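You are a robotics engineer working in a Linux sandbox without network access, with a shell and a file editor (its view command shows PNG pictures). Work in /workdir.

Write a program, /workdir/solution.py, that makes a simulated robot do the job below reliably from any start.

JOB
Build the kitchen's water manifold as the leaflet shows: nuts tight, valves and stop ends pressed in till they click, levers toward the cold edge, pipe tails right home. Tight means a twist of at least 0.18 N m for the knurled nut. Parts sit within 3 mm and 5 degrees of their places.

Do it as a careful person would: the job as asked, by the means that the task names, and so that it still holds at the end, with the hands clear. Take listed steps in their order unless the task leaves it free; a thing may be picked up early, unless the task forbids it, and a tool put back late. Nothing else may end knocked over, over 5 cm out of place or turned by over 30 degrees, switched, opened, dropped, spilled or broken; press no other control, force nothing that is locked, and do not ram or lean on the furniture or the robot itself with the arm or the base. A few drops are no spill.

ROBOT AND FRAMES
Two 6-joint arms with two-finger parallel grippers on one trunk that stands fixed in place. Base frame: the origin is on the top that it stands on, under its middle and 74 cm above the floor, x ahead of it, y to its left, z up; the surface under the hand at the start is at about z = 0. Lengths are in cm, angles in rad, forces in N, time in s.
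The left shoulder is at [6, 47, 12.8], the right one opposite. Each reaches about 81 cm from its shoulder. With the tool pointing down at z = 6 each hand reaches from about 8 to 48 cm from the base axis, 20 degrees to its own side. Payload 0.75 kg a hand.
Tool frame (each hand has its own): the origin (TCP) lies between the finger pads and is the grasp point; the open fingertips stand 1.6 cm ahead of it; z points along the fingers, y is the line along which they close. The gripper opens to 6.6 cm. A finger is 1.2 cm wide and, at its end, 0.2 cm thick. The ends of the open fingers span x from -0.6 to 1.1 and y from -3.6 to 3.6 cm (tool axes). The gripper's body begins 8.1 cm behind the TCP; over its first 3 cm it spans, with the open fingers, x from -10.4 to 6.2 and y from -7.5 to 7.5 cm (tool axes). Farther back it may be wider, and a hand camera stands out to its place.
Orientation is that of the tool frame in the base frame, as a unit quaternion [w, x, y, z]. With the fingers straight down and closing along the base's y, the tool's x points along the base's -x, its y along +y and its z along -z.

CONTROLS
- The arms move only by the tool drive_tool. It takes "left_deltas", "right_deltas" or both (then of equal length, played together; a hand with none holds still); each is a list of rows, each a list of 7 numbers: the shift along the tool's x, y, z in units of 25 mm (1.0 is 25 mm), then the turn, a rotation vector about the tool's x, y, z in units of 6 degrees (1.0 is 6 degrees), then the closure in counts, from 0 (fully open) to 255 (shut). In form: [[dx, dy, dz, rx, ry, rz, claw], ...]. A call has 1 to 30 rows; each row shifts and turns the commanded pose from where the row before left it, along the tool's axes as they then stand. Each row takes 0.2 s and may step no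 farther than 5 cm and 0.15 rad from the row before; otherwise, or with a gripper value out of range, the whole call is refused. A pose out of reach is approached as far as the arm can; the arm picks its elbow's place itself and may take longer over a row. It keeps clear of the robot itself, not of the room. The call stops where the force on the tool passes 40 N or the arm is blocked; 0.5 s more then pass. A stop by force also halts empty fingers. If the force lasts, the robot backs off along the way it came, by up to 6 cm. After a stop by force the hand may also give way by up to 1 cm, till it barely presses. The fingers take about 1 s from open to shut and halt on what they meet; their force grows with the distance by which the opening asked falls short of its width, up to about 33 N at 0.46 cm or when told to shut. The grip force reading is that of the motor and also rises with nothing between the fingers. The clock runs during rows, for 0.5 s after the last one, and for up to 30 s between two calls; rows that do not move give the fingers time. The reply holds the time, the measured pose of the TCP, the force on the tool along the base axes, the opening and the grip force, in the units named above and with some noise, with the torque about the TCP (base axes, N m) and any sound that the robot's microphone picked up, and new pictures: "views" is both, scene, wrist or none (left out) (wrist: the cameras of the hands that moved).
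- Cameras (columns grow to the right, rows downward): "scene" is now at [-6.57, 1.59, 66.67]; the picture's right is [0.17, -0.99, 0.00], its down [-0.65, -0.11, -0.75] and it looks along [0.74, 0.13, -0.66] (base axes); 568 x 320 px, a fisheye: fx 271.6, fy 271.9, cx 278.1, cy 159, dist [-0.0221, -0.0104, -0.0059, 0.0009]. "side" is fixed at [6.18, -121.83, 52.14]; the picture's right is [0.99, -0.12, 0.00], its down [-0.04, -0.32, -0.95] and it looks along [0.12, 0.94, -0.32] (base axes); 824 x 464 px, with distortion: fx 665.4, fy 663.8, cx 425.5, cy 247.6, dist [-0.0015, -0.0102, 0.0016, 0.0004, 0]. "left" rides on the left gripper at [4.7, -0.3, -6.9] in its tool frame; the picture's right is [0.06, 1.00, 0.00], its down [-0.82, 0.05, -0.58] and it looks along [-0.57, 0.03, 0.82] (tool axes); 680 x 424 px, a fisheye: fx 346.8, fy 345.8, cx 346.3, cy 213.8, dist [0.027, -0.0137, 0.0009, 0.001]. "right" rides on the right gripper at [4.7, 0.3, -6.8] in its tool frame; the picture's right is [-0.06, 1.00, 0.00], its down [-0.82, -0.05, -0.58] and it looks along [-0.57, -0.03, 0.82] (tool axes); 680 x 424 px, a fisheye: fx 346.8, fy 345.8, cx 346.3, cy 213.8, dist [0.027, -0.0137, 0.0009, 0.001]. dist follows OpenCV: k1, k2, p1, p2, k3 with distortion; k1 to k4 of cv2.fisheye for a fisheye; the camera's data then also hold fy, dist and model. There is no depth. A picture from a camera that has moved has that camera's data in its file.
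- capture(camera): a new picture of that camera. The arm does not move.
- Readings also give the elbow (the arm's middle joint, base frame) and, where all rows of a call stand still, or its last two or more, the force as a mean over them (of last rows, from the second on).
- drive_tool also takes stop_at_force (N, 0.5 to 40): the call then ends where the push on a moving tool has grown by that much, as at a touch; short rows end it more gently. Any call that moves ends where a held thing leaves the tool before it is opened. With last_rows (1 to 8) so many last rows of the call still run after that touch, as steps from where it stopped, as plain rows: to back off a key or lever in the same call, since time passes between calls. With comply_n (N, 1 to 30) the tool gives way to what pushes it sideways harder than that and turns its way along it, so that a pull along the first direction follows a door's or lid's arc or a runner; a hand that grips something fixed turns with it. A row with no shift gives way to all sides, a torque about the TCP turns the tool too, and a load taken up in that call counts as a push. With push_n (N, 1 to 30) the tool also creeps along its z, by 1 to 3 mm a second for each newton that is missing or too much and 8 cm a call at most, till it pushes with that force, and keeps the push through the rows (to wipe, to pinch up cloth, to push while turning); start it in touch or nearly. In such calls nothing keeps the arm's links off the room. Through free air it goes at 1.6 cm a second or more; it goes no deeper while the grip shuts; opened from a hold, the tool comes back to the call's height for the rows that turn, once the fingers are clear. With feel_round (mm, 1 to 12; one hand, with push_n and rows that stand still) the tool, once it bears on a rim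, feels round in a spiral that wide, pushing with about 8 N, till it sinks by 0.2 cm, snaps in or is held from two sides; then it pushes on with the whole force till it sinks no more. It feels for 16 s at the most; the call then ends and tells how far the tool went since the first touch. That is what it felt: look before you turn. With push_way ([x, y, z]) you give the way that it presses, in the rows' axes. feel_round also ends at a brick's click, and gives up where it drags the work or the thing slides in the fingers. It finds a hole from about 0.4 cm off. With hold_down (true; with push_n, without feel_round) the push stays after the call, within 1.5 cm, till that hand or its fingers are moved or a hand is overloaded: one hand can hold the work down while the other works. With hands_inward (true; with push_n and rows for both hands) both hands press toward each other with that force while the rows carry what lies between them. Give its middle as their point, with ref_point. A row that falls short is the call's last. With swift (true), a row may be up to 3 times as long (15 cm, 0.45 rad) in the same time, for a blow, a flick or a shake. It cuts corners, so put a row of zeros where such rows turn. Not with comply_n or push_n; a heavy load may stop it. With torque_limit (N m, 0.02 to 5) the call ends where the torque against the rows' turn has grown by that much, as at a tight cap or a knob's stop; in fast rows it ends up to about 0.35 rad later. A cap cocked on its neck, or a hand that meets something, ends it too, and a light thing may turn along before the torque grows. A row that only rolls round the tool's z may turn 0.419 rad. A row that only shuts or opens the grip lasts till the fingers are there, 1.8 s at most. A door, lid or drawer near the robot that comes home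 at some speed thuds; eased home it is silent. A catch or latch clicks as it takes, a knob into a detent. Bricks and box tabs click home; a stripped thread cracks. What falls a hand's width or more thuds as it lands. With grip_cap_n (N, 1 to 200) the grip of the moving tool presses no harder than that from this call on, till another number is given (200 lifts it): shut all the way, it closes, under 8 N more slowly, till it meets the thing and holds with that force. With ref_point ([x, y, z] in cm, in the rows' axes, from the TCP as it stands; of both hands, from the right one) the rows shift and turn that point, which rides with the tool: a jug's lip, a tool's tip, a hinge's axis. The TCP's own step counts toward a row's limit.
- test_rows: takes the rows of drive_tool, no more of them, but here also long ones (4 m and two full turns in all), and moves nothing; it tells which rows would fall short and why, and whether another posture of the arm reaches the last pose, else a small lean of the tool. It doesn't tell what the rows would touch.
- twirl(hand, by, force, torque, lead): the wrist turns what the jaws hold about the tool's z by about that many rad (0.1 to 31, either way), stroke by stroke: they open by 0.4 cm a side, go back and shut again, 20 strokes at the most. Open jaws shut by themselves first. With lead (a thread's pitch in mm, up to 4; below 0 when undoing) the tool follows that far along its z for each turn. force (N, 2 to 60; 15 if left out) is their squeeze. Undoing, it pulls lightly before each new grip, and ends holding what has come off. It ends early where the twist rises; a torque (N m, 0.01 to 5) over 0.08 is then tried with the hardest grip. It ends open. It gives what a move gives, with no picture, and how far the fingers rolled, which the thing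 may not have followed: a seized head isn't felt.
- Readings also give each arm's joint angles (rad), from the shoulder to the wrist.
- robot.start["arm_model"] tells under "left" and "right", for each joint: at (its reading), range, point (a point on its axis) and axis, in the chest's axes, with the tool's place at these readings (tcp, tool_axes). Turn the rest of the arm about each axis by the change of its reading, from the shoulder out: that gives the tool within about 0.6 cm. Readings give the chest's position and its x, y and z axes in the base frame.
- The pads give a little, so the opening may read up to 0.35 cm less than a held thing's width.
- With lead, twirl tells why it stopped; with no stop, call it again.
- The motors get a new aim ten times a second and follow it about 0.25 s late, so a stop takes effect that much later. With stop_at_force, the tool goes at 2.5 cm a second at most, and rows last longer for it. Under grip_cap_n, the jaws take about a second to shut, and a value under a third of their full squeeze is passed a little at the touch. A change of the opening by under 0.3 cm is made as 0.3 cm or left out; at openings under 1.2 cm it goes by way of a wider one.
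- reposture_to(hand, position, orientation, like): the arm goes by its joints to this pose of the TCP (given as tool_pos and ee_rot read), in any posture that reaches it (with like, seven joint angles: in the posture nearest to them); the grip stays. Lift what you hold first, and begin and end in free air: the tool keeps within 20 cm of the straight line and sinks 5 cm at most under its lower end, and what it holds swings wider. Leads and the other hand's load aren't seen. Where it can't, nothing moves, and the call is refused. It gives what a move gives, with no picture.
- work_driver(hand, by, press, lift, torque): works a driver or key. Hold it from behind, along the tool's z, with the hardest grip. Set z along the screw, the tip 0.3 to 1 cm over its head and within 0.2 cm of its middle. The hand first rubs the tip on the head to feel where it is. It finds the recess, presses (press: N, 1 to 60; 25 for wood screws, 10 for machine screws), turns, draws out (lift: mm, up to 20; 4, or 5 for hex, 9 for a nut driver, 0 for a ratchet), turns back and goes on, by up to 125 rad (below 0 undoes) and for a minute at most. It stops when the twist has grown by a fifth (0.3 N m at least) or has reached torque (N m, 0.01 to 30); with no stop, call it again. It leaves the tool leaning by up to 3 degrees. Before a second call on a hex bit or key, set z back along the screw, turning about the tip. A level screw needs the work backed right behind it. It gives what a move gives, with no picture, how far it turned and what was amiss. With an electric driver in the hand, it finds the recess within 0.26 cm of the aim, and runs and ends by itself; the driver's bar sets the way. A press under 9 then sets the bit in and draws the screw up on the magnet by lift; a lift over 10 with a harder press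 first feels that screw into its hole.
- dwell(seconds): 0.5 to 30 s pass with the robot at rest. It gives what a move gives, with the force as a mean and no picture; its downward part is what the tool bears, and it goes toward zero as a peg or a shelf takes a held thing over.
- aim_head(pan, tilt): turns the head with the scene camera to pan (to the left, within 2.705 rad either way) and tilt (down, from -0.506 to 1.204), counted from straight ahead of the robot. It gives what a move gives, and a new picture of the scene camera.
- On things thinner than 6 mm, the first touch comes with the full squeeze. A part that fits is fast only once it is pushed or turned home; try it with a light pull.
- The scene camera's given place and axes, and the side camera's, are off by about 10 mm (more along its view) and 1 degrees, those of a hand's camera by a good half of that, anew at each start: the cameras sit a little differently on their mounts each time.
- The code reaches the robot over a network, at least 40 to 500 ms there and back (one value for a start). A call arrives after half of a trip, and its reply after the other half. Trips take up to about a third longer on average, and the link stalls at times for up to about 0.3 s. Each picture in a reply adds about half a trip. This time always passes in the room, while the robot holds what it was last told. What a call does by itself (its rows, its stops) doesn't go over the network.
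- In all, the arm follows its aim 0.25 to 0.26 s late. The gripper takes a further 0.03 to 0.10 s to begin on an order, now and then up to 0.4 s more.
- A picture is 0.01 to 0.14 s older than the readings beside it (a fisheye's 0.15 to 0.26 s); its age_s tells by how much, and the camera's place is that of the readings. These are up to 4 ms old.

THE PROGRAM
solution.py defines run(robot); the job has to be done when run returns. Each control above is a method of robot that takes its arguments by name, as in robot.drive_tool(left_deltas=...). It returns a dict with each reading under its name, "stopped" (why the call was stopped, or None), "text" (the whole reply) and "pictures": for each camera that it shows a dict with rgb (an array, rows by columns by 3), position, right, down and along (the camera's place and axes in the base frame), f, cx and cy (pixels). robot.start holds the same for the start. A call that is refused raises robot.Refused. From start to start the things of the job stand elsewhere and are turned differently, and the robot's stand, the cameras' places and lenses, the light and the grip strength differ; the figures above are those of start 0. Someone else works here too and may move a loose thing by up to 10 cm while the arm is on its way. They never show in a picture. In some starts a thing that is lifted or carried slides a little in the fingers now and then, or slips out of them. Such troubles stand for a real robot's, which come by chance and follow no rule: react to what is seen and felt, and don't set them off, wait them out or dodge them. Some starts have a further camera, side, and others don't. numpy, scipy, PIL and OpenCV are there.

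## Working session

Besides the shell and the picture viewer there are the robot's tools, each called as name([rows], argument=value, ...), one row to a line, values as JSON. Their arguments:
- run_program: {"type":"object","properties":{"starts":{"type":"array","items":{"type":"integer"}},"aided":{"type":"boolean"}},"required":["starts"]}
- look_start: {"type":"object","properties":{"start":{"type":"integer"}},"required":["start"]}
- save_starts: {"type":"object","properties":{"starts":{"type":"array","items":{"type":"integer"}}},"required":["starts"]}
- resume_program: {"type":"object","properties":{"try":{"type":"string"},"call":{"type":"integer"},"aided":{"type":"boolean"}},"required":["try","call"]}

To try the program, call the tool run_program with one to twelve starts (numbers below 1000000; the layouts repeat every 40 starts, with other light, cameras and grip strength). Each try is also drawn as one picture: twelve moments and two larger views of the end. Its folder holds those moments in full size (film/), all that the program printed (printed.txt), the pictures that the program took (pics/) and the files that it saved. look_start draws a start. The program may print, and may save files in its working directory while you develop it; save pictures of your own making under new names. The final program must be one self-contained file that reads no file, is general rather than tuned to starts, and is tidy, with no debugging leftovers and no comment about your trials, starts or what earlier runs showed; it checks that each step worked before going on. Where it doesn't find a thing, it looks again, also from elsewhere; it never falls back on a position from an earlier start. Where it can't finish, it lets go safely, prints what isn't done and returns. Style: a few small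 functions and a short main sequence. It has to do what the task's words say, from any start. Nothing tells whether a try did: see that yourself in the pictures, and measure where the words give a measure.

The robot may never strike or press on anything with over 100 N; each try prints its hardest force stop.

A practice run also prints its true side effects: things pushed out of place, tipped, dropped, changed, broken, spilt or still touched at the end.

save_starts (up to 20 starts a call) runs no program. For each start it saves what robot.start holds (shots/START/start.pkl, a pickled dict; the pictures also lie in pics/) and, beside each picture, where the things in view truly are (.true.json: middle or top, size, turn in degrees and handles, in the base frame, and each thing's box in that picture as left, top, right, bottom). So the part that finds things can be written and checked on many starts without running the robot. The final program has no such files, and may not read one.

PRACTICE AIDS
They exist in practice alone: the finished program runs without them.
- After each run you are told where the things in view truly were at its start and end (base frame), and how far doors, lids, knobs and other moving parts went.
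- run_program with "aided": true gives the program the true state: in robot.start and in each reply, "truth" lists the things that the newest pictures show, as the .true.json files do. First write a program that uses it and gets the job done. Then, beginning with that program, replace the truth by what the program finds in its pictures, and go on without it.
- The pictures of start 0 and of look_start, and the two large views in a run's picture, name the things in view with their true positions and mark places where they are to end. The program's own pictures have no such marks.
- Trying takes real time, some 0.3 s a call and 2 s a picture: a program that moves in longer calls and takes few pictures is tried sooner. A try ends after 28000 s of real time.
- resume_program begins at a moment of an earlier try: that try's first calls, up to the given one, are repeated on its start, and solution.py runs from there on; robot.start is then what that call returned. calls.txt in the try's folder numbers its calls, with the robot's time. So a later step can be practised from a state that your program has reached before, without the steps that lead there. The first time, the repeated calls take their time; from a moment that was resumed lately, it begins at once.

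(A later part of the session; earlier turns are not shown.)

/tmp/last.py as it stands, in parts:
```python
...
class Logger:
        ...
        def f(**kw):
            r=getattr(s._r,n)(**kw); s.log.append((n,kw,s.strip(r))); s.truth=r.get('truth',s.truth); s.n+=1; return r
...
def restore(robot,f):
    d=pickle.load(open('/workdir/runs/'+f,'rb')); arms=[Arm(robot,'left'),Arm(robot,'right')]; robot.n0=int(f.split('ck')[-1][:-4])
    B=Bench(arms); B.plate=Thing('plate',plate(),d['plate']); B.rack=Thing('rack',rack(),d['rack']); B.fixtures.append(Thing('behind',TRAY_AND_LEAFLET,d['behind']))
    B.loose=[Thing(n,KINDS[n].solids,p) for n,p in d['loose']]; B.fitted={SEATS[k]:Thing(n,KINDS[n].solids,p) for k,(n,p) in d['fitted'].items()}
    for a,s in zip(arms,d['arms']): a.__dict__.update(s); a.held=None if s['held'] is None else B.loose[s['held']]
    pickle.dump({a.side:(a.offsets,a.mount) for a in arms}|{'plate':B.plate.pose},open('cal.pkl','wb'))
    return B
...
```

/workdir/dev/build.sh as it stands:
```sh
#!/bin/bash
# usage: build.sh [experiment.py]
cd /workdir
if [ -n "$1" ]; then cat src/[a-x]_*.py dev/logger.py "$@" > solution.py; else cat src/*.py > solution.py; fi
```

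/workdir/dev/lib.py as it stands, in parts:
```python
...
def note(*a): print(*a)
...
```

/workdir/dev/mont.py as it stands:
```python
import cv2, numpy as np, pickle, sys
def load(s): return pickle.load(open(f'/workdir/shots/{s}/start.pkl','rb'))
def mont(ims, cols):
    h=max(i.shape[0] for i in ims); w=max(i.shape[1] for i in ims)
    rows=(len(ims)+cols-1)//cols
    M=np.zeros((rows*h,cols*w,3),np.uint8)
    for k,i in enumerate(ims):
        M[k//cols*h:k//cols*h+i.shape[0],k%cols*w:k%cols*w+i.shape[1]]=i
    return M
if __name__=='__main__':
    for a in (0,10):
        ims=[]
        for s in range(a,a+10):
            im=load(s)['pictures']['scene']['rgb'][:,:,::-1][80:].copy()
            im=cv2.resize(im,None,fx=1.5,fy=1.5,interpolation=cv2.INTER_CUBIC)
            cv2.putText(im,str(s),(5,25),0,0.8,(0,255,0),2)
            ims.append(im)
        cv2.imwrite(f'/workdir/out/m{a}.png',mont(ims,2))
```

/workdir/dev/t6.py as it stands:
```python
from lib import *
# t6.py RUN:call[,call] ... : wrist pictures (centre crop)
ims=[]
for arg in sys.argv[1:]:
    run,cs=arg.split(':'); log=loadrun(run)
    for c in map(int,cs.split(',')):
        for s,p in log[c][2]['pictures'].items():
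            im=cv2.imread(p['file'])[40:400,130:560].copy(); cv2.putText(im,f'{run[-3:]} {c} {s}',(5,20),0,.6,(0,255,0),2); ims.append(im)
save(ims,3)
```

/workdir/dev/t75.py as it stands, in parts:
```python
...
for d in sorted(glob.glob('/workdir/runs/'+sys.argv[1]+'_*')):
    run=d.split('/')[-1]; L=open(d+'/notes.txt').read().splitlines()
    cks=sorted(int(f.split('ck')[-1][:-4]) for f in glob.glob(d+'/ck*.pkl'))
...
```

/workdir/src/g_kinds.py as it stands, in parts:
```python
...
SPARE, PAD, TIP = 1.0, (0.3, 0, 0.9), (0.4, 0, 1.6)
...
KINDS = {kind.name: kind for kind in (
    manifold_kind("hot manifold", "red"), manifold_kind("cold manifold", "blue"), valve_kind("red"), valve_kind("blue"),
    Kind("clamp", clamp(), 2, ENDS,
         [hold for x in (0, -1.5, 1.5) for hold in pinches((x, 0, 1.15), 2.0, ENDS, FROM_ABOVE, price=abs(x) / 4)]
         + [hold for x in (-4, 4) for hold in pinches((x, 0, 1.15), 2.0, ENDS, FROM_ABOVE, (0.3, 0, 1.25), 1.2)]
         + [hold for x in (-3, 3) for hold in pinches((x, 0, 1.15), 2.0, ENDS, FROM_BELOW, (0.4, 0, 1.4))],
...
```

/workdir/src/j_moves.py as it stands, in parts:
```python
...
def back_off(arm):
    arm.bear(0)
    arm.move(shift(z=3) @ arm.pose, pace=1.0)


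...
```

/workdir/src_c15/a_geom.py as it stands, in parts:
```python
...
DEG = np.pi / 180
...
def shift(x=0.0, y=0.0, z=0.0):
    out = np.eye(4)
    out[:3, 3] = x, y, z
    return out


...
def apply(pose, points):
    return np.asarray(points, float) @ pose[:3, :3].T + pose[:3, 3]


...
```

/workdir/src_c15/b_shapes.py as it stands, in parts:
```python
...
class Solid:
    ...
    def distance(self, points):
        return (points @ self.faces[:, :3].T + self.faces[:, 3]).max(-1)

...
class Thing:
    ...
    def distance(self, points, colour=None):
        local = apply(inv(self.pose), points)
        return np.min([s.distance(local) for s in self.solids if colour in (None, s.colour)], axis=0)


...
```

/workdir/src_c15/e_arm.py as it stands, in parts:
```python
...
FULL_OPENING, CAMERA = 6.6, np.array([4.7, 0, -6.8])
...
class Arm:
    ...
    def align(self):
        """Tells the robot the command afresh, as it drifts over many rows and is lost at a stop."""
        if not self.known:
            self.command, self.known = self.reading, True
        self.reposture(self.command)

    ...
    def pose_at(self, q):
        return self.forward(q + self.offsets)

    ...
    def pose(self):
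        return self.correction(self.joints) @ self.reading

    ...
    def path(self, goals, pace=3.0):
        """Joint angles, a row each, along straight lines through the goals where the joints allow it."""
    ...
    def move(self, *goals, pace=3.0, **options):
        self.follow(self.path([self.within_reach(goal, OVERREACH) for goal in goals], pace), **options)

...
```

View /workdir/runs/041_start314/film.png

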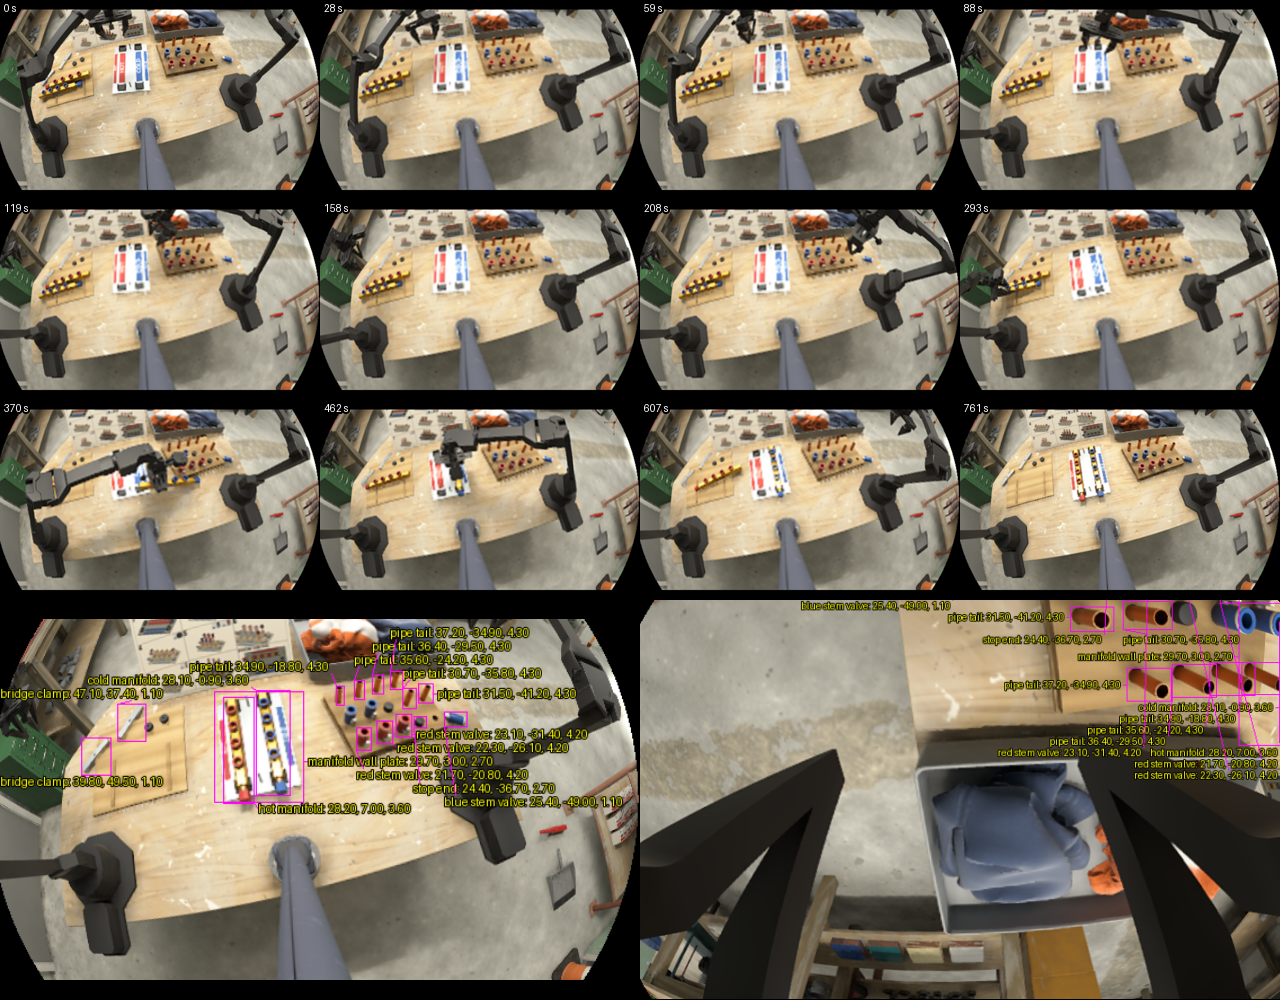

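```bash
cd /workdir/dev; cat t48.py; python3 t48.py 039_start314 left 87 140 | cut -c1-170; python3 t6.py 040_start314:58,62,73,142,211 2>&1 | tail -1; ls ../runs/040_start314/pics | head -70 | tr '\n' ' '
```

```text
from lib import *
# t48.py RUN side a b : corrected pose relative to first, per call
run,side=sys.argv[1:3]; log=pickle.load(open(f'/workdir/runs/{run}/log.pkl','rb')); cal=pickle.load(open(f'/workdir/runs/{run}/cal.pkl','rb'))
a=Arm(Fake(log[0][2]),side); a.offsets,a.mount=cal[side]
for c in range(int(sys.argv[3]),int(sys.argv[4])+1):
    n,kw,r=log[c]; a.take(r); rows=kw.get(side+'_deltas')
    print(c,n[:3],len(rows) if rows else '-',a.pose[:3,3],'ax',a.pose[:2,2]/DEG,'q',(a.joints/DEG).round(1),'F',a.force.round(0),'%.2f'%a.twist,a.opening,(r['stopped'] or '')[:18])
87 dri 2 [28.35 44.36  2.9 ] ax [ -0.9  -21.52] q [ -13.    -6.5  143.    29.3   52.8 -120.2] F [1. 1. 7.] -0.06 2.57 
88 dri 5 [28.34 44.4   5.29] ax [ -0.56 -20.97] q [ -12.9  -11.   141.3   27.    57.9 -115.9] F [  1.   0. -13.] 0.05 2.57 
89 rep - [28.49 44.43  5.39] ax [ -0.43 -20.97] q [ -12.8  -11.   141.    27.    58.  -115.9] F [ -1.  -1. -12.] 0.07 2.57 
90 dri 30 [17.22  8.86 17.63] ax [8.6  7.34] q [77.5 11.2 85.8 -7.9 89.  52.3] F [-2. 11. -9.] -0.07 2.57 
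91 dri 16 [13.26 -8.84  6.64] ax [23.26  0.29] q [ 89.9  47.4  49.5 -22.   84.7  95.2] F [-2.  4.  0.] 0.06 2.57 
92 rep - [13.27 -8.86  6.52] ax [23.26  0.3 ] q [ 89.8  47.5  49.5 -22.1  84.5  95.2] F [-0.  6. -1.] 0.07 2.57 
93 dri - [13.28 -8.87  6.51] ax [23.26  0.3 ] q [ 89.8  47.5  49.5 -22.1  84.5  95.2] F [-1.  6. -1.] 0.08 2.57 
94 dri 2 [13.28 -8.87  6.51] ax [23.26  0.29] q [ 89.8  47.5  49.4 -22.   84.5  95.2] F [ 1.  2. -5.] 0.02 2.57 
95 dri 3 [13.2  -8.78  8.76] ax [22.75  1.1 ] q [ 89.8  47.4  45.2 -21.4  89.3  93.1] F [  0.   0. -10.] 0.00 2.57 
96 rep - [13.19 -8.79  8.88] ax [22.75  0.96] q [ 89.8  47.4  45.1 -21.4  89.4  93. ] F [ -0.   2. -11.] 0.04 2.57 
97 dri 29 [12.83 -7.03  8.57] ax [22.55  4.4 ] q [ 90.1  45.7  48.9 -21.1  91.   92.1] F [-1. 11. -6.] -0.03 2.57 stopped in row 4 (
98 rep - [12.83 -7.05  8.57] ax [22.55  4.41] q [ 90.1  45.7  48.8 -21.1  91.   92.1] F [-0. 14. -6.] -0.02 2.57 
99 dri - [12.84 -7.07  8.58] ax [22.55  4.41] q [ 90.   45.7  48.8 -21.   91.   92.1] F [-1. 13. -6.] -0.02 2.57 
100 rep - [12.66 -6.93  7.78] ax [22.03  5.27] q [ 90.1  46.4  48.9 -20.6  91.   92. ] F [-1.  1.  0.] -0.07 2.57 
101 dri 2 [12.7  -6.9   7.69] ax [22.15  5.33] q [ 90.1  46.4  49.1 -20.6  90.9  91.8] F [ -0. -13.  -2.] -0.04 2.57 
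102 dri 3 [12.53 -6.59  9.54] ax [21.62  6.22] q [ 90.1  46.1  46.2 -20.2  94.9  90.1] F [ -1.  -1. -10.] 0.03 2.57 
103 rep - [12.55 -6.61  9.75] ax [21.74  6.2 ] q [ 90.1  46.   45.9 -20.2  95.1  90. ] F [ -1.  -0. -11.] -0.01 2.57 
104 dri 27 [ 16.27 -16.06   6.02] ax [ -0.14 -34.71] q [ 77.6  39.5  70.   14.4  34.8 -18.9] F [ 0. -2.  2.] 0.02 2.57 
105 rep - [ 16.26 -15.98   5.7 ] ax [ -0.17 -34.57] q [ 77.6  39.7  70.2  14.6  34.6 -19.2] F [-0.  2. -0.] -0.05 2.57 
106 dri - [ 16.26 -15.97   5.67] ax [ -0.17 -34.57] q [ 77.6  39.7  70.2  14.6  34.6 -19.2] F [0. 2. 0.] -0.00 2.57 
107 dri 2 [ 16.26 -15.91   5.64] ax [ -0.25 -34.5 ] q [ 77.5  39.7  70.2  14.6  34.7 -19.1] F [ 0. -3. -4.] 0.07 2.57 
108 dri 3 [ 16.18 -15.42   6.05] ax [ -0.71 -32.36] q [ 77.5  39.5  68.7  13.6  38.9 -17.8] F [  2.  -7. -13.] 0.06 2.57 
109 rep - [ 16.19 -15.52   6.3 ] ax [ -0.61 -32.57] q [ 77.5  39.4  68.4  13.5  39.1 -17.8] F [  1.  -4. -13.] 0.06 2.57 
110 dri 14 [ 16.83 -14.04   5.58] ax [ -0.57 -28.63] q [ 76.8  39.4  68.2  11.8  43.9 -17.3] F [-2. 13. -5.] -0.08 2.57 stopped in row 5 (
111 rep - [ 16.78 -14.06   5.58] ax [ -0.53 -28.56] q [ 76.9  39.4  68.2  11.5  43.9 -17.1] F [-2.  8. -4.] 0.02 2.57 
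112 dri - [ 16.77 -14.09   5.57] ax [ -0.55 -28.54] q [ 76.9  39.4  68.2  11.5  43.8 -17.1] F [-1.  8. -4.] 0.04 2.57 
113 rep - [ 16.71 -13.89   4.83] ax [ -0.7  -27.98] q [ 76.9  39.9  68.5  11.6  43.7 -17.2] F [ 1. -2.  0.] 0.07 2.59 
114 dri 2 [ 16.83 -13.83   4.81] ax [ -0.87 -27.95] q [ 76.7  39.9  68.6  12.   43.8 -17.9] F [ 0. -6. -5.] -0.04 2.57 
115 dri 3 [ 16.91 -13.5    6.19] ax [ -1.   -26.55] q [ 76.7  39.1  66.7  11.   47.9 -16.7] F [  1.  -2. -13.] 0.05 2.57 
116 rep - [ 16.89 -13.52   6.29] ax [ -0.87 -26.71] q [ 76.7  39.1  66.6  11.   48.  -16.6] F [  1.  -3. -11.] 0.03 2.57 
117 dri 28 [ 16.51 -11.94   6.42] ax [ -2.1  -21.46] q [ 76.7  39.   64.9  10.1  55.6 -14.9] F [ 1. -4. -1.] 0.03 2.57 stopped in row 4 (
118 rep - [ 16.54 -11.95   6.39] ax [ -2.02 -21.53] q [ 76.7  39.   64.9  10.1  55.5 -14.9] F [ 2. -4. -0.] 0.04 2.57 
119 dri - [ 16.51 -11.94   6.33] ax [ -2.09 -21.45] q [ 76.7  39.   65.   10.1  55.5 -14.9] F [ 1. -2. -1.] 0.05 2.57 
120 rep - [ 16.47 -11.81   5.71] ax [ -2.19 -20.91] q [ 76.7  39.6  65.1  10.   55.5 -14.9] F [-0.  1. -1.] -0.01 2.59 
121 dri 2 [ 16.47 -11.77   5.67] ax [ -2.24 -20.69] q [ 76.7  39.6  65.1  10.1  55.6 -14.9] F [ 3. -8. -3.] 0.05 2.57 
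122 dri 3 [ 16.56 -11.42   7.14] ax [ -2.26 -19.21] q [ 76.6  39.2  62.5   9.3  60.1 -14. ] F [  1.  -2. -12.] 0.02 2.57 
123 rep - [ 16.58 -11.47   7.26] ax [ -2.26 -19.21] q [ 76.6  39.1  62.4   9.3  60.2 -14. ] F [  1.  -2. -11.] 0.05 2.57 
124 dri 19 [16.11 -9.94  6.77] ax [ -3.45 -15.23] q [ 76.6  38.9  62.9   9.4  64.5 -13.6] F [ 0. -5. -1.] 0.05 2.57 stopped in row 3 (
125 rep - [16.13 -9.94  6.73] ax [ -3.45 -15.23] q [ 76.6  39.   63.    9.4  64.3 -13.6] F [ 0. -4. -1.] 0.06 2.57 
126 dri - [16.14 -9.92  6.68] ax [ -3.45 -15.23] q [ 76.6  39.   63.    9.4  64.3 -13.6] F [ 0. -3. -2.] 0.04 2.57 
127 rep - [16.13 -9.83  6.12] ax [ -3.61 -14.6 ] q [ 76.6  39.5  63.1   9.4  64.3 -13.6] F [-0.  0.  0.] 0.00 2.59 
128 dri 2 [16.1  -9.7   6.11] ax [ -3.7 -14.2] q [ 76.6  39.5  63.    9.4  64.8 -13.6] F [-0.  3. -6.] 0.00 2.57 
129 dri 3 [16.03 -9.52  7.67] ax [ -4.14 -12.93] q [ 76.6  39.4  59.9   9.2  69.4 -13. ] F [  1.  -1. -11.] 0.00 2.57 
130 rep - [16.04 -9.52  7.8 ] ax [ -4.06 -12.86] q [ 76.6  39.3  59.8   9.2  69.5 -13. ] F [  2.  -4. -11.] 0.05 2.57 
131 dri 12 [16.61 -7.55  7.1 ] ax [-1.94 -9.43] q [ 76.6  37.6  63.7   6.2  70.2 -12.6] F [-3. 15. -8.] 0.04 2.59 stopped in row 4 (
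132 rep - [16.61 -7.57  7.12] ax [-1.94 -9.59] q [ 76.6  37.6  63.7   6.3  70.2 -12.6] F [-3. 14. -7.] 0.03 2.57 
133 dri - [16.61 -7.59  7.13] ax [-1.94 -9.59] q [ 76.6  37.6  63.6   6.3  70.3 -12.6] F [-3. 12. -7.] -0.01 2.57 
134 rep - [16.54 -7.41  6.28] ax [-2.28 -8.46] q [ 76.6  38.4  63.8   6.2  70.4 -12.6] F [ 1. -2.  1.] 0.00 2.57 
135 dri 2 [16.59 -7.38  6.25] ax [-2.12 -8.46] q [ 76.6  38.4  63.8   6.1  70.4 -12.7] F [-1.  4. -8.] 0.03 2.57 
136 dri 3 [16.65 -7.28  8.08] ax [-2.33 -7.24] q [ 76.5  38.4  60.2   5.9  75.1 -12.5] F [  1.   0. -11.] -0.01 2.57 
137 rep - [16.64 -7.32  8.21] ax [-2.25 -7.32] q [ 76.5  38.3  60.1   5.9  75.2 -12.5] F [  2. -13.  -8.] -0.02 2.57 
138 dri 15 [20.96  2.59 23.7 ] ax [ 16.99 -25.38] q [ 74.7   1.3  92.2 -10.3  56.7 -14.1] F [  3. -13.  -1.] -0.01 2.57 
139 rep - [21.02  2.71 23.81] ax [ 17.12 -25.51] q [ 74.6   1.   92.5 -10.5  56.6 -14.1] F [ 2. -6. -5.] -0.01 2.57 
140 dri 23 [15.95 -8.59  6.23] ax [20.8   0.41] q [ 86.3  47.   50.3 -19.5  83.   91.1] F [-0. 21. -6.] -0.01 2.57 
292_left.json 292_left.png 303_left.json 303_left.png 305_left.json 305_left.png 308_left.json 308_left.png 310_left.json 310_left.png 312_left.json 312_left.png 314_left.json 314_left.png 316_left.json 316_left.png 318_left.json 318_left.png 323_right.json 323_right.png 326_right.json 326_right.png 328_right.json 328_right.png 330_right.json 330_right.png 332_right.json 332_right.png 334_right.json 334_right.png 336_right.json 336_right.png 343_left.json 343_left.png 353_left.json 353_left.png 357_right.json 357_right.png 369_right.json 369_right.png 393_left.json 393_left.png 395_left.json 395_left.png 397_left.json 397_left.png 399_left.json 399_left.png 401_left.json 401_left.png 404_left.json 404_left.png 406_left.json 406_left.png 408_left.json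 408_left.png 410_left.json 410_left.png 412_left.json 412_left.png 419_right.json 419_right.png 421_right.json 421_right.png 423_right.json 423_right.png 425_right.json 425_right.png 427_right.json 427_right.png 
```

```bash
cd /workdir; grep -H "STOP" runs/03[2-9]*/notes.txt | grep -v "torque gr" | sed 's/runs\///; s/\/notes.txt//' | cut -c1-150; cd dev; python3 - <<'EOF'
import cv2,sys,glob
sys.path.insert(0,'.')
from mont import mont
d='/workdir/runs/040_start314/pics/'
print([f.split('/')[-1] for f in sorted(glob.glob(d+'3[2-9]*.png'))])
ims=[cv2.resize(cv2.imread(d+f),(600,374)) for f in ('343_left.png','353_left.png','357_right.png','369_right.png')]
cv2.imwrite('/workdir/out/a.png',mont(ims,2))
EOF
```

```text
032_start226:489   STOP stopped in row 2 (right hand): the force on the tool passed its limit  [36.38 10.11  9.64]
032_start226:937   STOP stopped in row 2 (right hand): the force on the tool passed its limit  [36.7   5.21 12.43]
032_start226:971   STOP stopped in row 2 (right hand): the force on the tool passed its limit  [28.5   9.16 12.11]
032_start228:183   STOP stopped in row 1 (left hand): the force on the tool passed its limit a [39.15 45.38  2.69]
032_start228:401   STOP stopped in row 2 (left hand): the force on the tool passed its limit a [31.25 -7.98 10.68]
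032_start228:1388   STOP stopped (left hand): the force on the tool passed its limit at 40 N (t [30.14  4.89 14.28]
032_start228:1407   STOP stopped (left hand): the force on the tool passed its limit at 40 N (t [30.63  4.78 14.09]
032_start233:679   STOP stopped in row 5 (right hand): the held thing left the tool; the comma [ 31.65 -16.9    9.01]
032_start237:161   STOP stopped in row 1 (left hand): the force on the tool passed its limit a [34.21 51.16  2.47]
032_start237:978   STOP stopped (right hand): the force on the tool passed its limit at 40 N ( [ 33.2  -22.13   9.63]
032_start238:77   STOP stopped in row 6 (left hand): the held thing left the tool; the comman [32.09 32.47 12.06]
036_start261:745   STOP stopped in row 27 (left hand): the held thing left the tool; the comma [19.52 -7.95 11.75]
036_start273:536   STOP stopped in row 2 (right hand): the force on the tool passed its limit  [24.42 14.67 12.63]
036_start274:421   STOP stopped (left hand): the force on the tool passed its limit at 40 N (t [41.62 -0.81  6.37]
036_start274:490   STOP stopped in row 6 (right hand): the force on the tool passed its limit  [41.36 -2.8   7.  ]
036_start274:497   STOP stopped in row 5 (right hand): the force on the tool passed its limit  [40.28 -4.72  7.2 ]
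036_start274:506   STOP stopped in row 4 (right hand): the force on the tool passed its limit  [ 20.18 -12.46   5.05]
036_start274:513   STOP stopped in row 4 (right hand): the force on the tool passed its limit  [ 19.9  -14.08   7.07]
036_start274:520   STOP stopped in row 5 (right hand): the force on the tool passed its limit  [ 19.36 -15.8    8.37]
036_start274:533   STOP stopped in row 13 (right hand): the held thing left the tool; the comm [ 26.27 -37.52  12.05]
039_start282:478   STOP stopped in row 2 (right hand): the force on the tool passed its limit  [25.45 12.95  9.9 ]
039_start282:654   STOP stopped in row 6 (right hand): the force on the tool passed its limit  [ 13.54 -32.84   2.51]
039_start282:719   STOP stopped in row 6 (right hand): the force on the tool passed its limit  [ 13.74 -32.8    2.54]
039_start296:210   STOP stopped in row 5 (left hand): the held thing left the tool; the comman [39.61 40.95  5.36]
039_start299:90   STOP stopped in row 4 (left hand): the held thing left the tool; the comman [32.57 32.64 11.94]
039_start314:97   STOP stopped in row 4 (left hand): the force on the tool passed its limit a [12.83 -7.03  8.57]
039_start314:110   STOP stopped in row 5 (left hand): the force on the tool passed its limit a [ 16.83 -14.04   5.58]
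039_start314:117   STOP stopped in row 4 (left hand): the force on the tool passed its limit a [ 16.51 -11.94   6.42]
039_start314:124   STOP stopped in row 3 (left hand): the force on the tool passed its limit a [16.11 -9.94  6.77]
039_start314:131   STOP stopped in row 4 (left hand): the force on the tool passed its limit a [16.61 -7.55  7.1 ]
039_start314:249   STOP stopped in row 18 (left hand): the held thing left the tool; the comma [28.05  6.84 10.4 ]
039_start314:680   STOP stopped in row 2 (right hand): the force on the tool passed its limit  [32.02  7.21 11.84]
039_start314:887   STOP stopped in row 2 (right hand): the force on the tool passed its limit  [22.46  6.96  9.66]
039_start314:911   STOP stopped in row 2 (right hand): the force on the tool passed its limit  [22.58  6.96 11.69]
039_start314:932   STOP stopped in row 2 (right hand): the force on the tool passed its limit  [22.82  7.15 11.71]
039_start314:1097   STOP stopped in row 2 (right hand): the force on the tool passed its limit  [36.53  6.76  7.2 ]
['323_right.png', '326_right.png', '328_right.png', '330_right.png', '332_right.png', '334_right.png', '336_right.png', '343_left.png', '353_left.png', '357_right.png', '369_right.png', '393_left.png', '395_left.png', '397_left.png', '399_left.png']
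```

View /workdir/out/a.png

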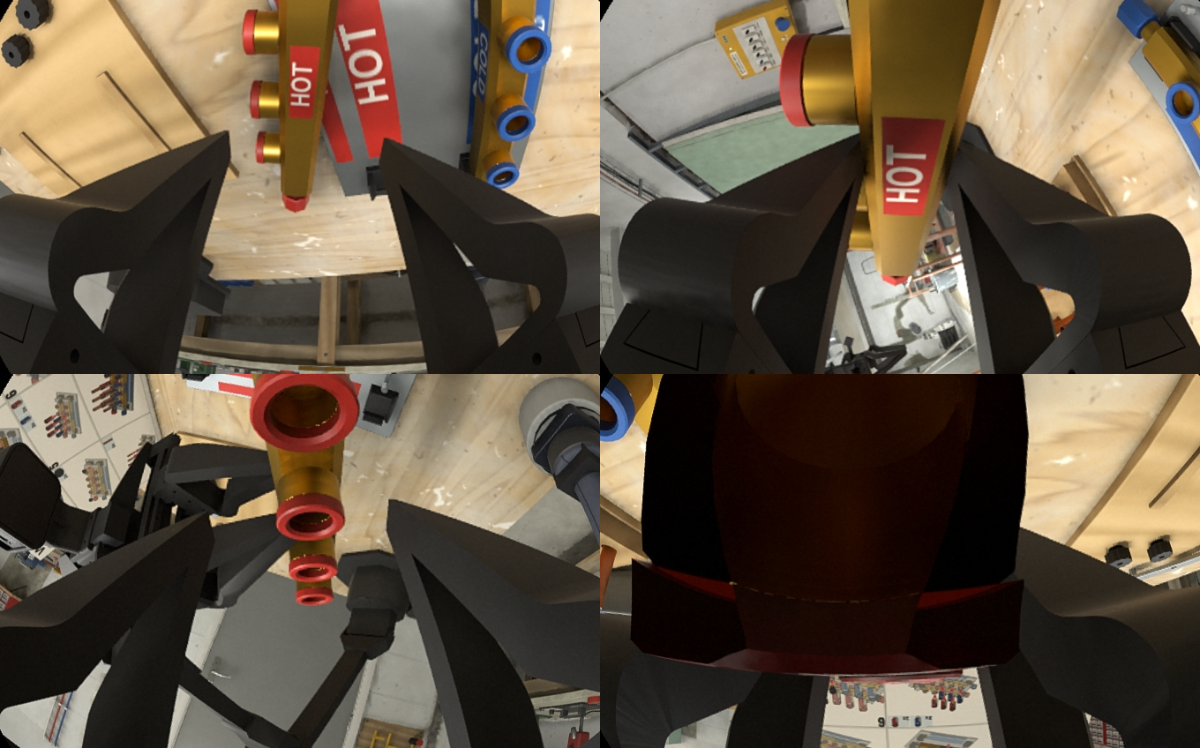

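```bash
cd /workdir/dev; cat > /tmp/a.py <<'EOF'
from lib import *
for n in ('hot manifold','clamp','red valve','pipe'):
    K=KINDS[n]; sh=Thing(n,K.solids,np.eye(4)); H=K.holds
    d=np.array([sh.distance(apply(h['pose'],CAMERA)[None])[0] for h in H])
    print(n,len(H),np.sort(d)[:4])
    if 'manif' in n:
        for h,k in zip(H,d):
            if k<4 and h['pose'][1,1]>0.5: print(apply(h['pose'],PAD),'lean %.0f'%(np.arcsin(h['pose'][0,2])/DEG),'cam %.1f'%k)
EOF
PYTHONPATH=. python3 /tmp/a.py; cat > _res.py <<'EOF'
def main(robot):
    B=restore(robot,'039_start314/ck104.pkl'); arm=B.arms[0]; low=arm.pose_at(arm.aim)
    for pace in 1.5,1.0,2.0,3.0,1.5,1.0,2.0,3.0:
        try:
            back_off(arm); arm.align()
            arm.move(shift(z=10)@low,pace=pace); note('UP OK',pace,arm.pose[:3,3],arm.force)
        except Mishap as m:
            note('UP MISHAP',pace,m,arm.pose[:3,3])
        arm.move(low,pace=1.0)
EOF
cd ..; dev/build.sh dev/_res.py
```

```text
Traceback (most recent call last):
  File "/tmp/a.py", line 1, in <module>
    from lib import *
  File "/workdir/dev/lib.py", line 3, in <module>
    for _f in sorted(glob.glob("/workdir/src/[a-x]_*.py")): exec(compile(open(_f).read(),_f,'exec'))
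                                                            ~~~~^^^^^^^^^^^^^^^^^^^^^^^^^^^^^^^^^^^^
  File "/workdir/src/a_geom.py", line 7, in <module>
    import cv2
ModuleNotFoundError: No module named 'cv2'
```

resume_program(try="039_start314", call=104)

```text
start 314: the program ran to its end; ended at 390 s after 47 calls; force stops 1, the hardest at 40 N; side effects: wm cold is still touched; picture: runs/042_start314/film.png
truly, at the start (base frame, cm): manifold wall plate middle [31.6, 1.0, 2.7], turned -9.0 degrees; hot manifold middle [32.5, 35.2, 3.4], turned -90.0 degrees; cold manifold middle [28.4, 39.6, 3.3], turned 90.0 degrees; pipe tail middle [31.5, -32.9, 4.3], turned -180.0 degrees; pipe tail middle [31.5, -38.3, 4.3], turned -180.0 degrees; pipe tail middle [37.9, -16.7, 4.3], turned -180.0 degrees; pipe tail middle [37.9, -22.1, 4.3], turned -180.0 degrees; pipe tail middle [37.9, -27.5, 4.3], turned -180.0 degrees; pipe tail middle [37.9, -32.9, 4.3], turned -180.0 degrees; bridge clamp middle [39.8, 49.5, 1.1], turned -55.0 degrees; bridge clamp middle [47.1, 37.4, 1.1], turned 147.0 degrees; red stem valve middle [24.5, -16.7, 4.2], turned -90.0 degrees; red stem valve middle [24.5, -22.1, 4.2], turned -90.0 degrees; red stem valve middle [24.5, -27.5, 4.2], turned -90.0 degrees; stop end middle [25.1, -32.9, 2.7], turned -180.0 degrees; blue stem valve middle [25.4, -49.0, 1.1], turned -28.0 degrees
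truly, at the end (base frame, cm): manifold wall plate middle [29.7, 3.0, 2.7], turned -1.0 degrees; hot manifold middle [32.5, 35.1, 3.4], turned -90.0 degrees; cold manifold middle [16.4, -20.8, 2.7], turned 90.0 degrees; pipe tail middle [30.7, -35.8, 4.3], turned -172.0 degrees; pipe tail middle [31.5, -41.2, 4.3], turned -172.0 degrees; pipe tail middle [34.8, -18.8, 4.3], turned -172.0 degrees; pipe tail middle [35.6, -24.1, 4.3], turned -172.0 degrees; pipe tail middle [36.3, -29.5, 4.3], turned -172.0 degrees; pipe tail middle [37.1, -34.8, 4.3], turned -171.0 degrees; bridge clamp middle [39.8, 49.5, 1.1], turned -55.0 degrees; bridge clamp middle [47.1, 37.4, 1.1], turned 147.0 degrees; red stem valve middle [21.6, -20.8, 4.2], turned -80.0 degrees; red stem valve middle [22.2, -26.2, 4.2], turned -78.0 degrees; red stem valve middle [23.1, -31.4, 4.2], turned -82.0 degrees; stop end middle [24.4, -36.7, 2.7], turned -172.0 degrees; blue stem valve middle [25.4, -49.0, 1.1], turned -28.0 degrees
calls 47 cpu 1
```

```bash
cd /workdir/dev; cat ../runs/042_start314/notes.txt | cut -c1-150; python3 /dev/stdin < /tmp/a.py; python3 t48.py 042_start314 left 1 47 | cut -c1-150 | grep -v "rep -"
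```

```text
108 UP OK 1.5 [ 16.29 -16.21  11.7 ] [  4.3 -18.6 -15.7]
113   STOP stopped in row 9 (left hand): the arm was blocked; the commanded pose  [ 16.42 -16.17  10.81]
113 UP MISHAP 1.0 the left arm met something [ 16.42 -16.17  10.81]
119   STOP stopped in row 5 (left hand): the arm was blocked; the commanded pose  [ 16.19 -15.93   9.14]
119 UP MISHAP 2.0 the left arm met something [ 16.19 -15.93   9.14]
125   STOP stopped in row 4 (left hand): the arm was blocked; the commanded pose  [ 16.2  -15.89   8.48]
125 UP MISHAP 3.0 the left arm met something [ 16.2  -15.89   8.48]
131   STOP stopped in row 7 (left hand): the arm was blocked; the commanded pose  [ 16.3  -15.73   7.61]
131 UP MISHAP 1.5 the left arm met something [ 16.3  -15.73   7.61]
137   STOP stopped in row 8 (left hand): the arm was blocked; the commanded pose  [ 16.18 -15.53   6.68]
137 UP MISHAP 1.0 the left arm met something [ 16.18 -15.53   6.68]
143   STOP stopped in row 6 (left hand): the arm was blocked; the commanded pose  [ 16.18 -15.56   6.38]
143 UP MISHAP 2.0 the left arm met something [ 16.18 -15.56   6.38]
149   STOP stopped in row 4 (left hand): the arm was blocked; the commanded pose  [ 16.06 -15.63   6.69]
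149 UP MISHAP 3.0 the left arm met something [ 16.06 -15.63   6.69]
1 dri 2 [ 16.27 -15.81   5.68] ax [  0.01 -34.31] q [ 77.6  39.5  70.5  14.4  34.7 -19. ] F [ 2. -9. -2.] -0.05 2.57 
2 dri 3 [ 16.33 -15.22   6.24] ax [ -0.13 -32.22] q [ 77.5  39.   69.1  12.7  39.  -16.9] F [  2.  -5. -13.] 0.05 2.57 
4 dri 6 [ 16.29 -16.21  11.7 ] ax [ -0.75 -31.74] q [ 77.6  38.8  58.6  11.1  50.4 -14.5] F [  4. -19. -16.] 0.00 2.57 
5 dri 11 [ 16.09 -16.02   5.51] ax [ -0.32 -34.36] q [ 77.7  40.   69.8  14.6  35.  -19.4] F [ 1. -3.  0.] -0.03 2.57 
6 dri 2 [ 16.1  -16.01   5.46] ax [ -0.32 -34.37] q [ 77.7  40.   69.9  14.7  34.9 -19.4] F [-0. -1. -5.] 0.05 2.57 
7 dri 3 [ 16.08 -15.51   5.9 ] ax [ -0.78 -32.29] q [ 77.6  39.9  68.3  13.5  39.2 -18.2] F [  2.  -4. -14.] 0.05 2.57 
9 dri 9 [ 16.42 -16.17  10.81] ax [ -0.6  -30.88] q [ 77.6  39.6  58.4  10.6  50.6 -14.3] F [ 0. -4. -2.] 0.07 2.57 stopped in row 9 (
11 dri 5 [ 16.11 -15.86   4.59] ax [ -0.29 -33.83] q [ 77.7  40.6  70.3  14.5  34.5 -19.1] F [  3. -13.  -5.] 0.02 2.59 
12 dri 2 [ 16.06 -15.77   4.42] ax [ -0.22 -33.82] q [ 77.7  40.6  70.7  14.6  34.1 -19. ] F [ 2. -9. -3.] 0.01 2.57 
13 dri 3 [ 16.1  -15.28   4.85] ax [ -0.37 -31.8 ] q [ 77.7  40.3  69.4  13.   38.  -17.4] F [  2.  -6. -14.] 0.04 2.57 
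15 dri 5 [ 16.19 -15.93   9.14] ax [ -0.81 -30.24] q [ 77.7  40.2  60.4  11.   48.9 -14.6] F [ 1. -3. -0.] 0.08 2.57 stopped in row 5 (
17 dri 3 [ 16.12 -15.82   4.24] ax [ -0.46 -33.39] q [ 77.7  41.1  69.9  14.4  35.  -19.2] F [  5. -22.  -9.] -0.00 2.57 
18 dri 2 [ 16.11 -15.7    4.08] ax [ -0.27 -33.35] q [ 77.7  41.   70.5  14.3  34.5 -19.3] F [-1.  2. -4.] -0.01 2.57 
19 dri 3 [ 16.12 -15.33   4.66] ax [ -0.61 -31.36] q [ 77.7  40.8  68.7  12.8  38.8 -17.4] F [  2.  -4. -14.] 0.07 2.57 
21 dri 4 [ 16.2  -15.89   8.48] ax [ -0.87 -29.8 ] q [ 77.7  40.6  60.7  11.   48.6 -14.8] F [ 2. -3. -2.] 0.06 2.57 stopped in row 4 (
23 dri 3 [ 16.12 -15.8    4.08] ax [ -0.69 -33.2 ] q [ 77.6  41.3  69.8  14.8  35.2 -19.5] F [  6. -23. -10.] -0.04 2.57 
24 dri 2 [ 16.11 -15.76   3.93] ax [ -0.7  -33.28] q [ 77.6  41.3  70.1  15.1  34.8 -19.5] F [-1.  1. -4.] -0.01 2.57 
25 dri 3 [ 16.17 -15.42   4.77] ax [ -0.85 -31.23] q [ 77.5  41.   68.   13.3  39.5 -17.6] F [  1.  -4. -12.] -0.02 2.57 
27 dri 7 [ 16.3  -15.73   7.61] ax [ -0.96 -29.75] q [ 77.5  40.9  61.9  11.4  47.4 -15.3] F [ 1. -3. -1.] 0.07 2.57 stopped in row 7 (
29 dri 3 [ 16.17 -15.75   3.85] ax [ -0.67 -33.05] q [ 77.5  41.5  69.8  14.8  35.2 -19.4] F [  6. -26. -10.] -0.00 2.57 
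30 dri 2 [ 16.17 -15.77   3.76] ax [ -0.62 -33.14] q [ 77.5  41.5  70.   15.   34.9 -19.8] F [-1. -0. -2.] -0.06 2.57 
31 dri 3 [ 16.21 -15.39   4.49] ax [ -0.95 -31.01] q [ 77.5  41.3  68.   13.5  39.5 -17.9] F [  0.  -4. -13.] 0.01 2.57 
33 dri 10 [ 16.18 -15.53   6.68] ax [ -1.02 -29.51] q [ 77.6  41.1  63.2  11.6  46.1 -15.4] F [ 1. -3. -1.] 0.08 2.57 stopped in row 8 (
35 dri 2 [ 16.1  -15.74   3.63] ax [ -0.72 -32.72] q [ 77.6  41.8  69.7  14.7  35.3 -19.2] F [  5. -26. -11.] -0.01 2.57 
36 dri 2 [ 16.08 -15.73   3.61] ax [ -0.7  -32.78] q [ 77.6  41.8  69.7  14.6  35.3 -19.2] F [ 1. -4. -3.] -0.05 2.57 
37 dri 4 [ 16.13 -15.4    4.2 ] ax [ -0.86 -30.8 ] q [ 77.6  41.7  67.8  13.1  39.6 -17.5] F [  3. -10. -12.] 0.09 2.57 
39 dri 6 [ 16.18 -15.56   6.38] ax [ -1.   -29.23] q [ 77.6  41.5  62.9  11.4  46.3 -15.2] F [ 1. -3. -1.] -0.02 2.57 stopped in row 6 (
41 dri 2 [ 16.2  -15.74   3.17] ax [ -0.65 -32.69] q [ 77.5  42.1  69.9  14.8  34.8 -19.8] F [  6. -28. -12.] -0.07 2.57 
42 dri 2 [ 16.14 -15.71   3.1 ] ax [ -0.76 -32.9 ] q [ 77.6  42.1  70.2  15.   34.4 -19.9] F [ 2. -8. -1.] -0.00 2.57 
43 dri 3 [ 16.12 -15.28   3.59] ax [ -1.03 -31.01] q [ 77.5  41.8  68.8  13.9  38.2 -18.6] F [  2.  -6. -14.] 0.01 2.57 
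45 dri 4 [ 16.06 -15.63   6.69] ax [ -1.16 -28.94] q [ 77.7  41.7  61.9  11.3  47.5 -15. ] F [-4. 10. -4.] -0.02 2.59 stopped in row 4 (
47 dri 3 [ 16.21 -15.72   3.22] ax [ -0.67 -32.5 ] q [ 77.5  42.2  69.6  14.5  35.2 -19.3] F [  7. -28. -12.] -0.02 2.57 Traceback (most recent call last):
  File "/dev/stdin", line 1, in <module>
    from lib import *
ModuleNotFoundError: No module named 'lib'
```

```bash
cd /workdir/dev; cp /tmp/a.py _a.py; python3 _a.py; cat plan40.py
```

```text
hot manifold 122 [0.89 0.89 0.91 0.91]
[0. 0. 1.] lean 8 cam 3.7
[0. 0. 1.] lean 16 cam 2.9
[0. 0. 1.] lean 24 cam 1.9
[0. 0. 1.] lean 32 cam 0.9
[-1.5  0.   1. ] lean 8 cam 3.7
[-1.5  0.   1. ] lean 16 cam 2.9
[-1.5  0.   1. ] lean 24 cam 1.9
[-1.5  0.   1. ] lean 32 cam 0.9
[1.5 0.  1. ] lean 8 cam 3.7
[1.5 0.  1. ] lean 16 cam 2.9
[1.5 0.  1. ] lean 24 cam 1.9
[-3.  0.  1.] lean 8 cam 3.7
[-3.  0.  1.] lean 16 cam 2.9
[-3.  0.  1.] lean 24 cam 1.9
[-3.  0.  1.] lean 32 cam 2.4
[3. 0. 1.] lean 8 cam 3.7
[3. 0. 1.] lean 16 cam 2.9
[3. 0. 1.] lean 24 cam 1.9
[3. 0. 1.] lean 32 cam 1.2
clamp 114 [2.53 2.53 2.62 2.62]
red valve 474 [3.1  3.1  3.73 3.73]
pipe 672 [4.63 4.63 4.63 4.63]
from lib import *
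import time
NAMES={'hot manifold':'hot manifold','cold manifold':'cold manifold','pipe tail':'pipe','bridge clamp':'clamp','red stem valve':'red valve','blue stem valve':'blue valve','stop end':'stop end'}
def world(s):
    st=load(s); T={}
    for f in glob.glob(f'/workdir/shots/{s}/pics/*.true.json'):
        d=json.load(open(f))
        for t in (d['things'] if isinstance(d,dict) else d): T[(t['name'],tuple(t['centre']))]=t
    T=list(T.values()); arms=[Arm(Fake(st),k) for k in ('left','right')]
    p=[t for t in T if 'plate' in t['name']][0]
    B=Bench(arms); B.plate=Thing('plate',plate(),shift(*p['centre'][:2])@turn(z=p['yaw']*DEG))
    pipes=[t['centre'] for t in T if t['name']=='pipe tail']; R=shift(max(c[0] for c in pipes)-6.4,max(c[1] for c in pipes)-10.8)
    B.rack=Thing('rack',rack(),R); B.fixtures.append(Thing('b',TRAY_AND_LEAFLET,R))
    def add(n,P): B.loose.append(Thing(n,KINDS[n].solids,P))
    for t in T:
        n=NAMES.get(t['name']); c=np.array(t['centre']); Y=turn(z=t['yaw']*DEG)
        if n and 'manifold' in n: add(n,shift(*c)@Y@shift(1.62,0,-2.15))
        if n=='clamp': add(n,shift(*c)@Y@turn(x=np.pi*(t['tilt']>90))@shift(z=-.7))
        if n and 'valve' in n and t['tilt']>45: 
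            th=Thing(n,KINDS[n].solids,np.eye(4)); P=Y@turn(z=LY)@lying(1.3,6,ROLL*DEG); add(n,shift(*(c-apply(P,(0,-.5,3)))[:2])@P)
    for k in range(6): add('pipe',R@shift(*[(0,-5.4),(0,-10.8),(6.4,10.8),(6.4,5.4),(6.4,0),(6.4,-5.4)][k],.8))
    add('stop end',R@shift(-6.4,-5.4,1.2)); add('stop end',R@shift(0,0,1.2))
    for n,spots in (('red valve',[(-6.4,10.8),(-6.4,5.4),(-6.4,0)]),('blue valve',[(0,10.8),(0,5.4),(-6.4,-10.8)])):
        for x,y in spots[:B.missing(n)]: add(n,R@shift(x,y,1.2)@turn(z=-np.pi/2))
    for x,y in (14.5,59),(14.5,56): add('nut',R@shift(x,y,.8))
    return B
LY=np.pi/2; ROLL=25
import lib; lib.note=lambda *a:None
if __name__=='__main__':
  for s in map(int,sys.argv[1:]):
    B=world(s); t0=time.time(); out=[]
    while seats:=B.due_seats():
        try: seat,part=choose(B)
        except Mishap: seat=seats[0]; part=[p for p in B.loose if p.name==seat.name][0]
        T=targets(B,seat,part); tag=''
        for _ in range(6):
            cost,*plan=Route(B,part,T).plan()
            if cost==np.inf: tag+='FAIL'; break
            arm,hold,place,taken=plan; tag+='%s%s'%('' if tag else '%.1f'%cost,arm.side[0]); arm.held,arm.hold,arm.width=part,hold['pose'],hold['width']
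            if place is None:
                tool=hand_pose((0,0,0),0); arm.opening=hold['width']; tool[2,3]=.3-apply(tool,bulk(arm))[:,2].min(); G=B.bare_spots(apply(tool,bulk(arm)),Relief(B.obstacles(part)))@tool; part.pose=G[arm.room(G).argmax()]@inv(arm.hold); arm.held=None; tag+='L'; print(middle(part),part.pose[2,:3])
            elif taken is not None: o=other(B,arm); arm.held=None; o.held,o.hold,o.width=part,taken['pose'],taken['width']; tag+='H'
            elif norm(place[:3,3]-T[0,:3,3])>.1: arm.held=None; part.pose=place; tag+='S'
            else: tag+='%.0f'%(np.arccos(-(place@hold['pose'])[2,2]-1e-9)/DEG); arm.held=None; break
        for a in B.arms: a.held=None
        part.pose=B.seat_pose(seat); B.loose.remove(part); B.fitted[seat]=part
        if len(tag)>5 or float(tag[:3] if tag[0]!='F' else 9)>.6 or seat.name=='nut' and tag[-1]!='0': out.append(seat.name[:3]+':'+tag)
    print(s,'%.0fs'%(time.time()-t0),' '.join(out),flush=True)
```

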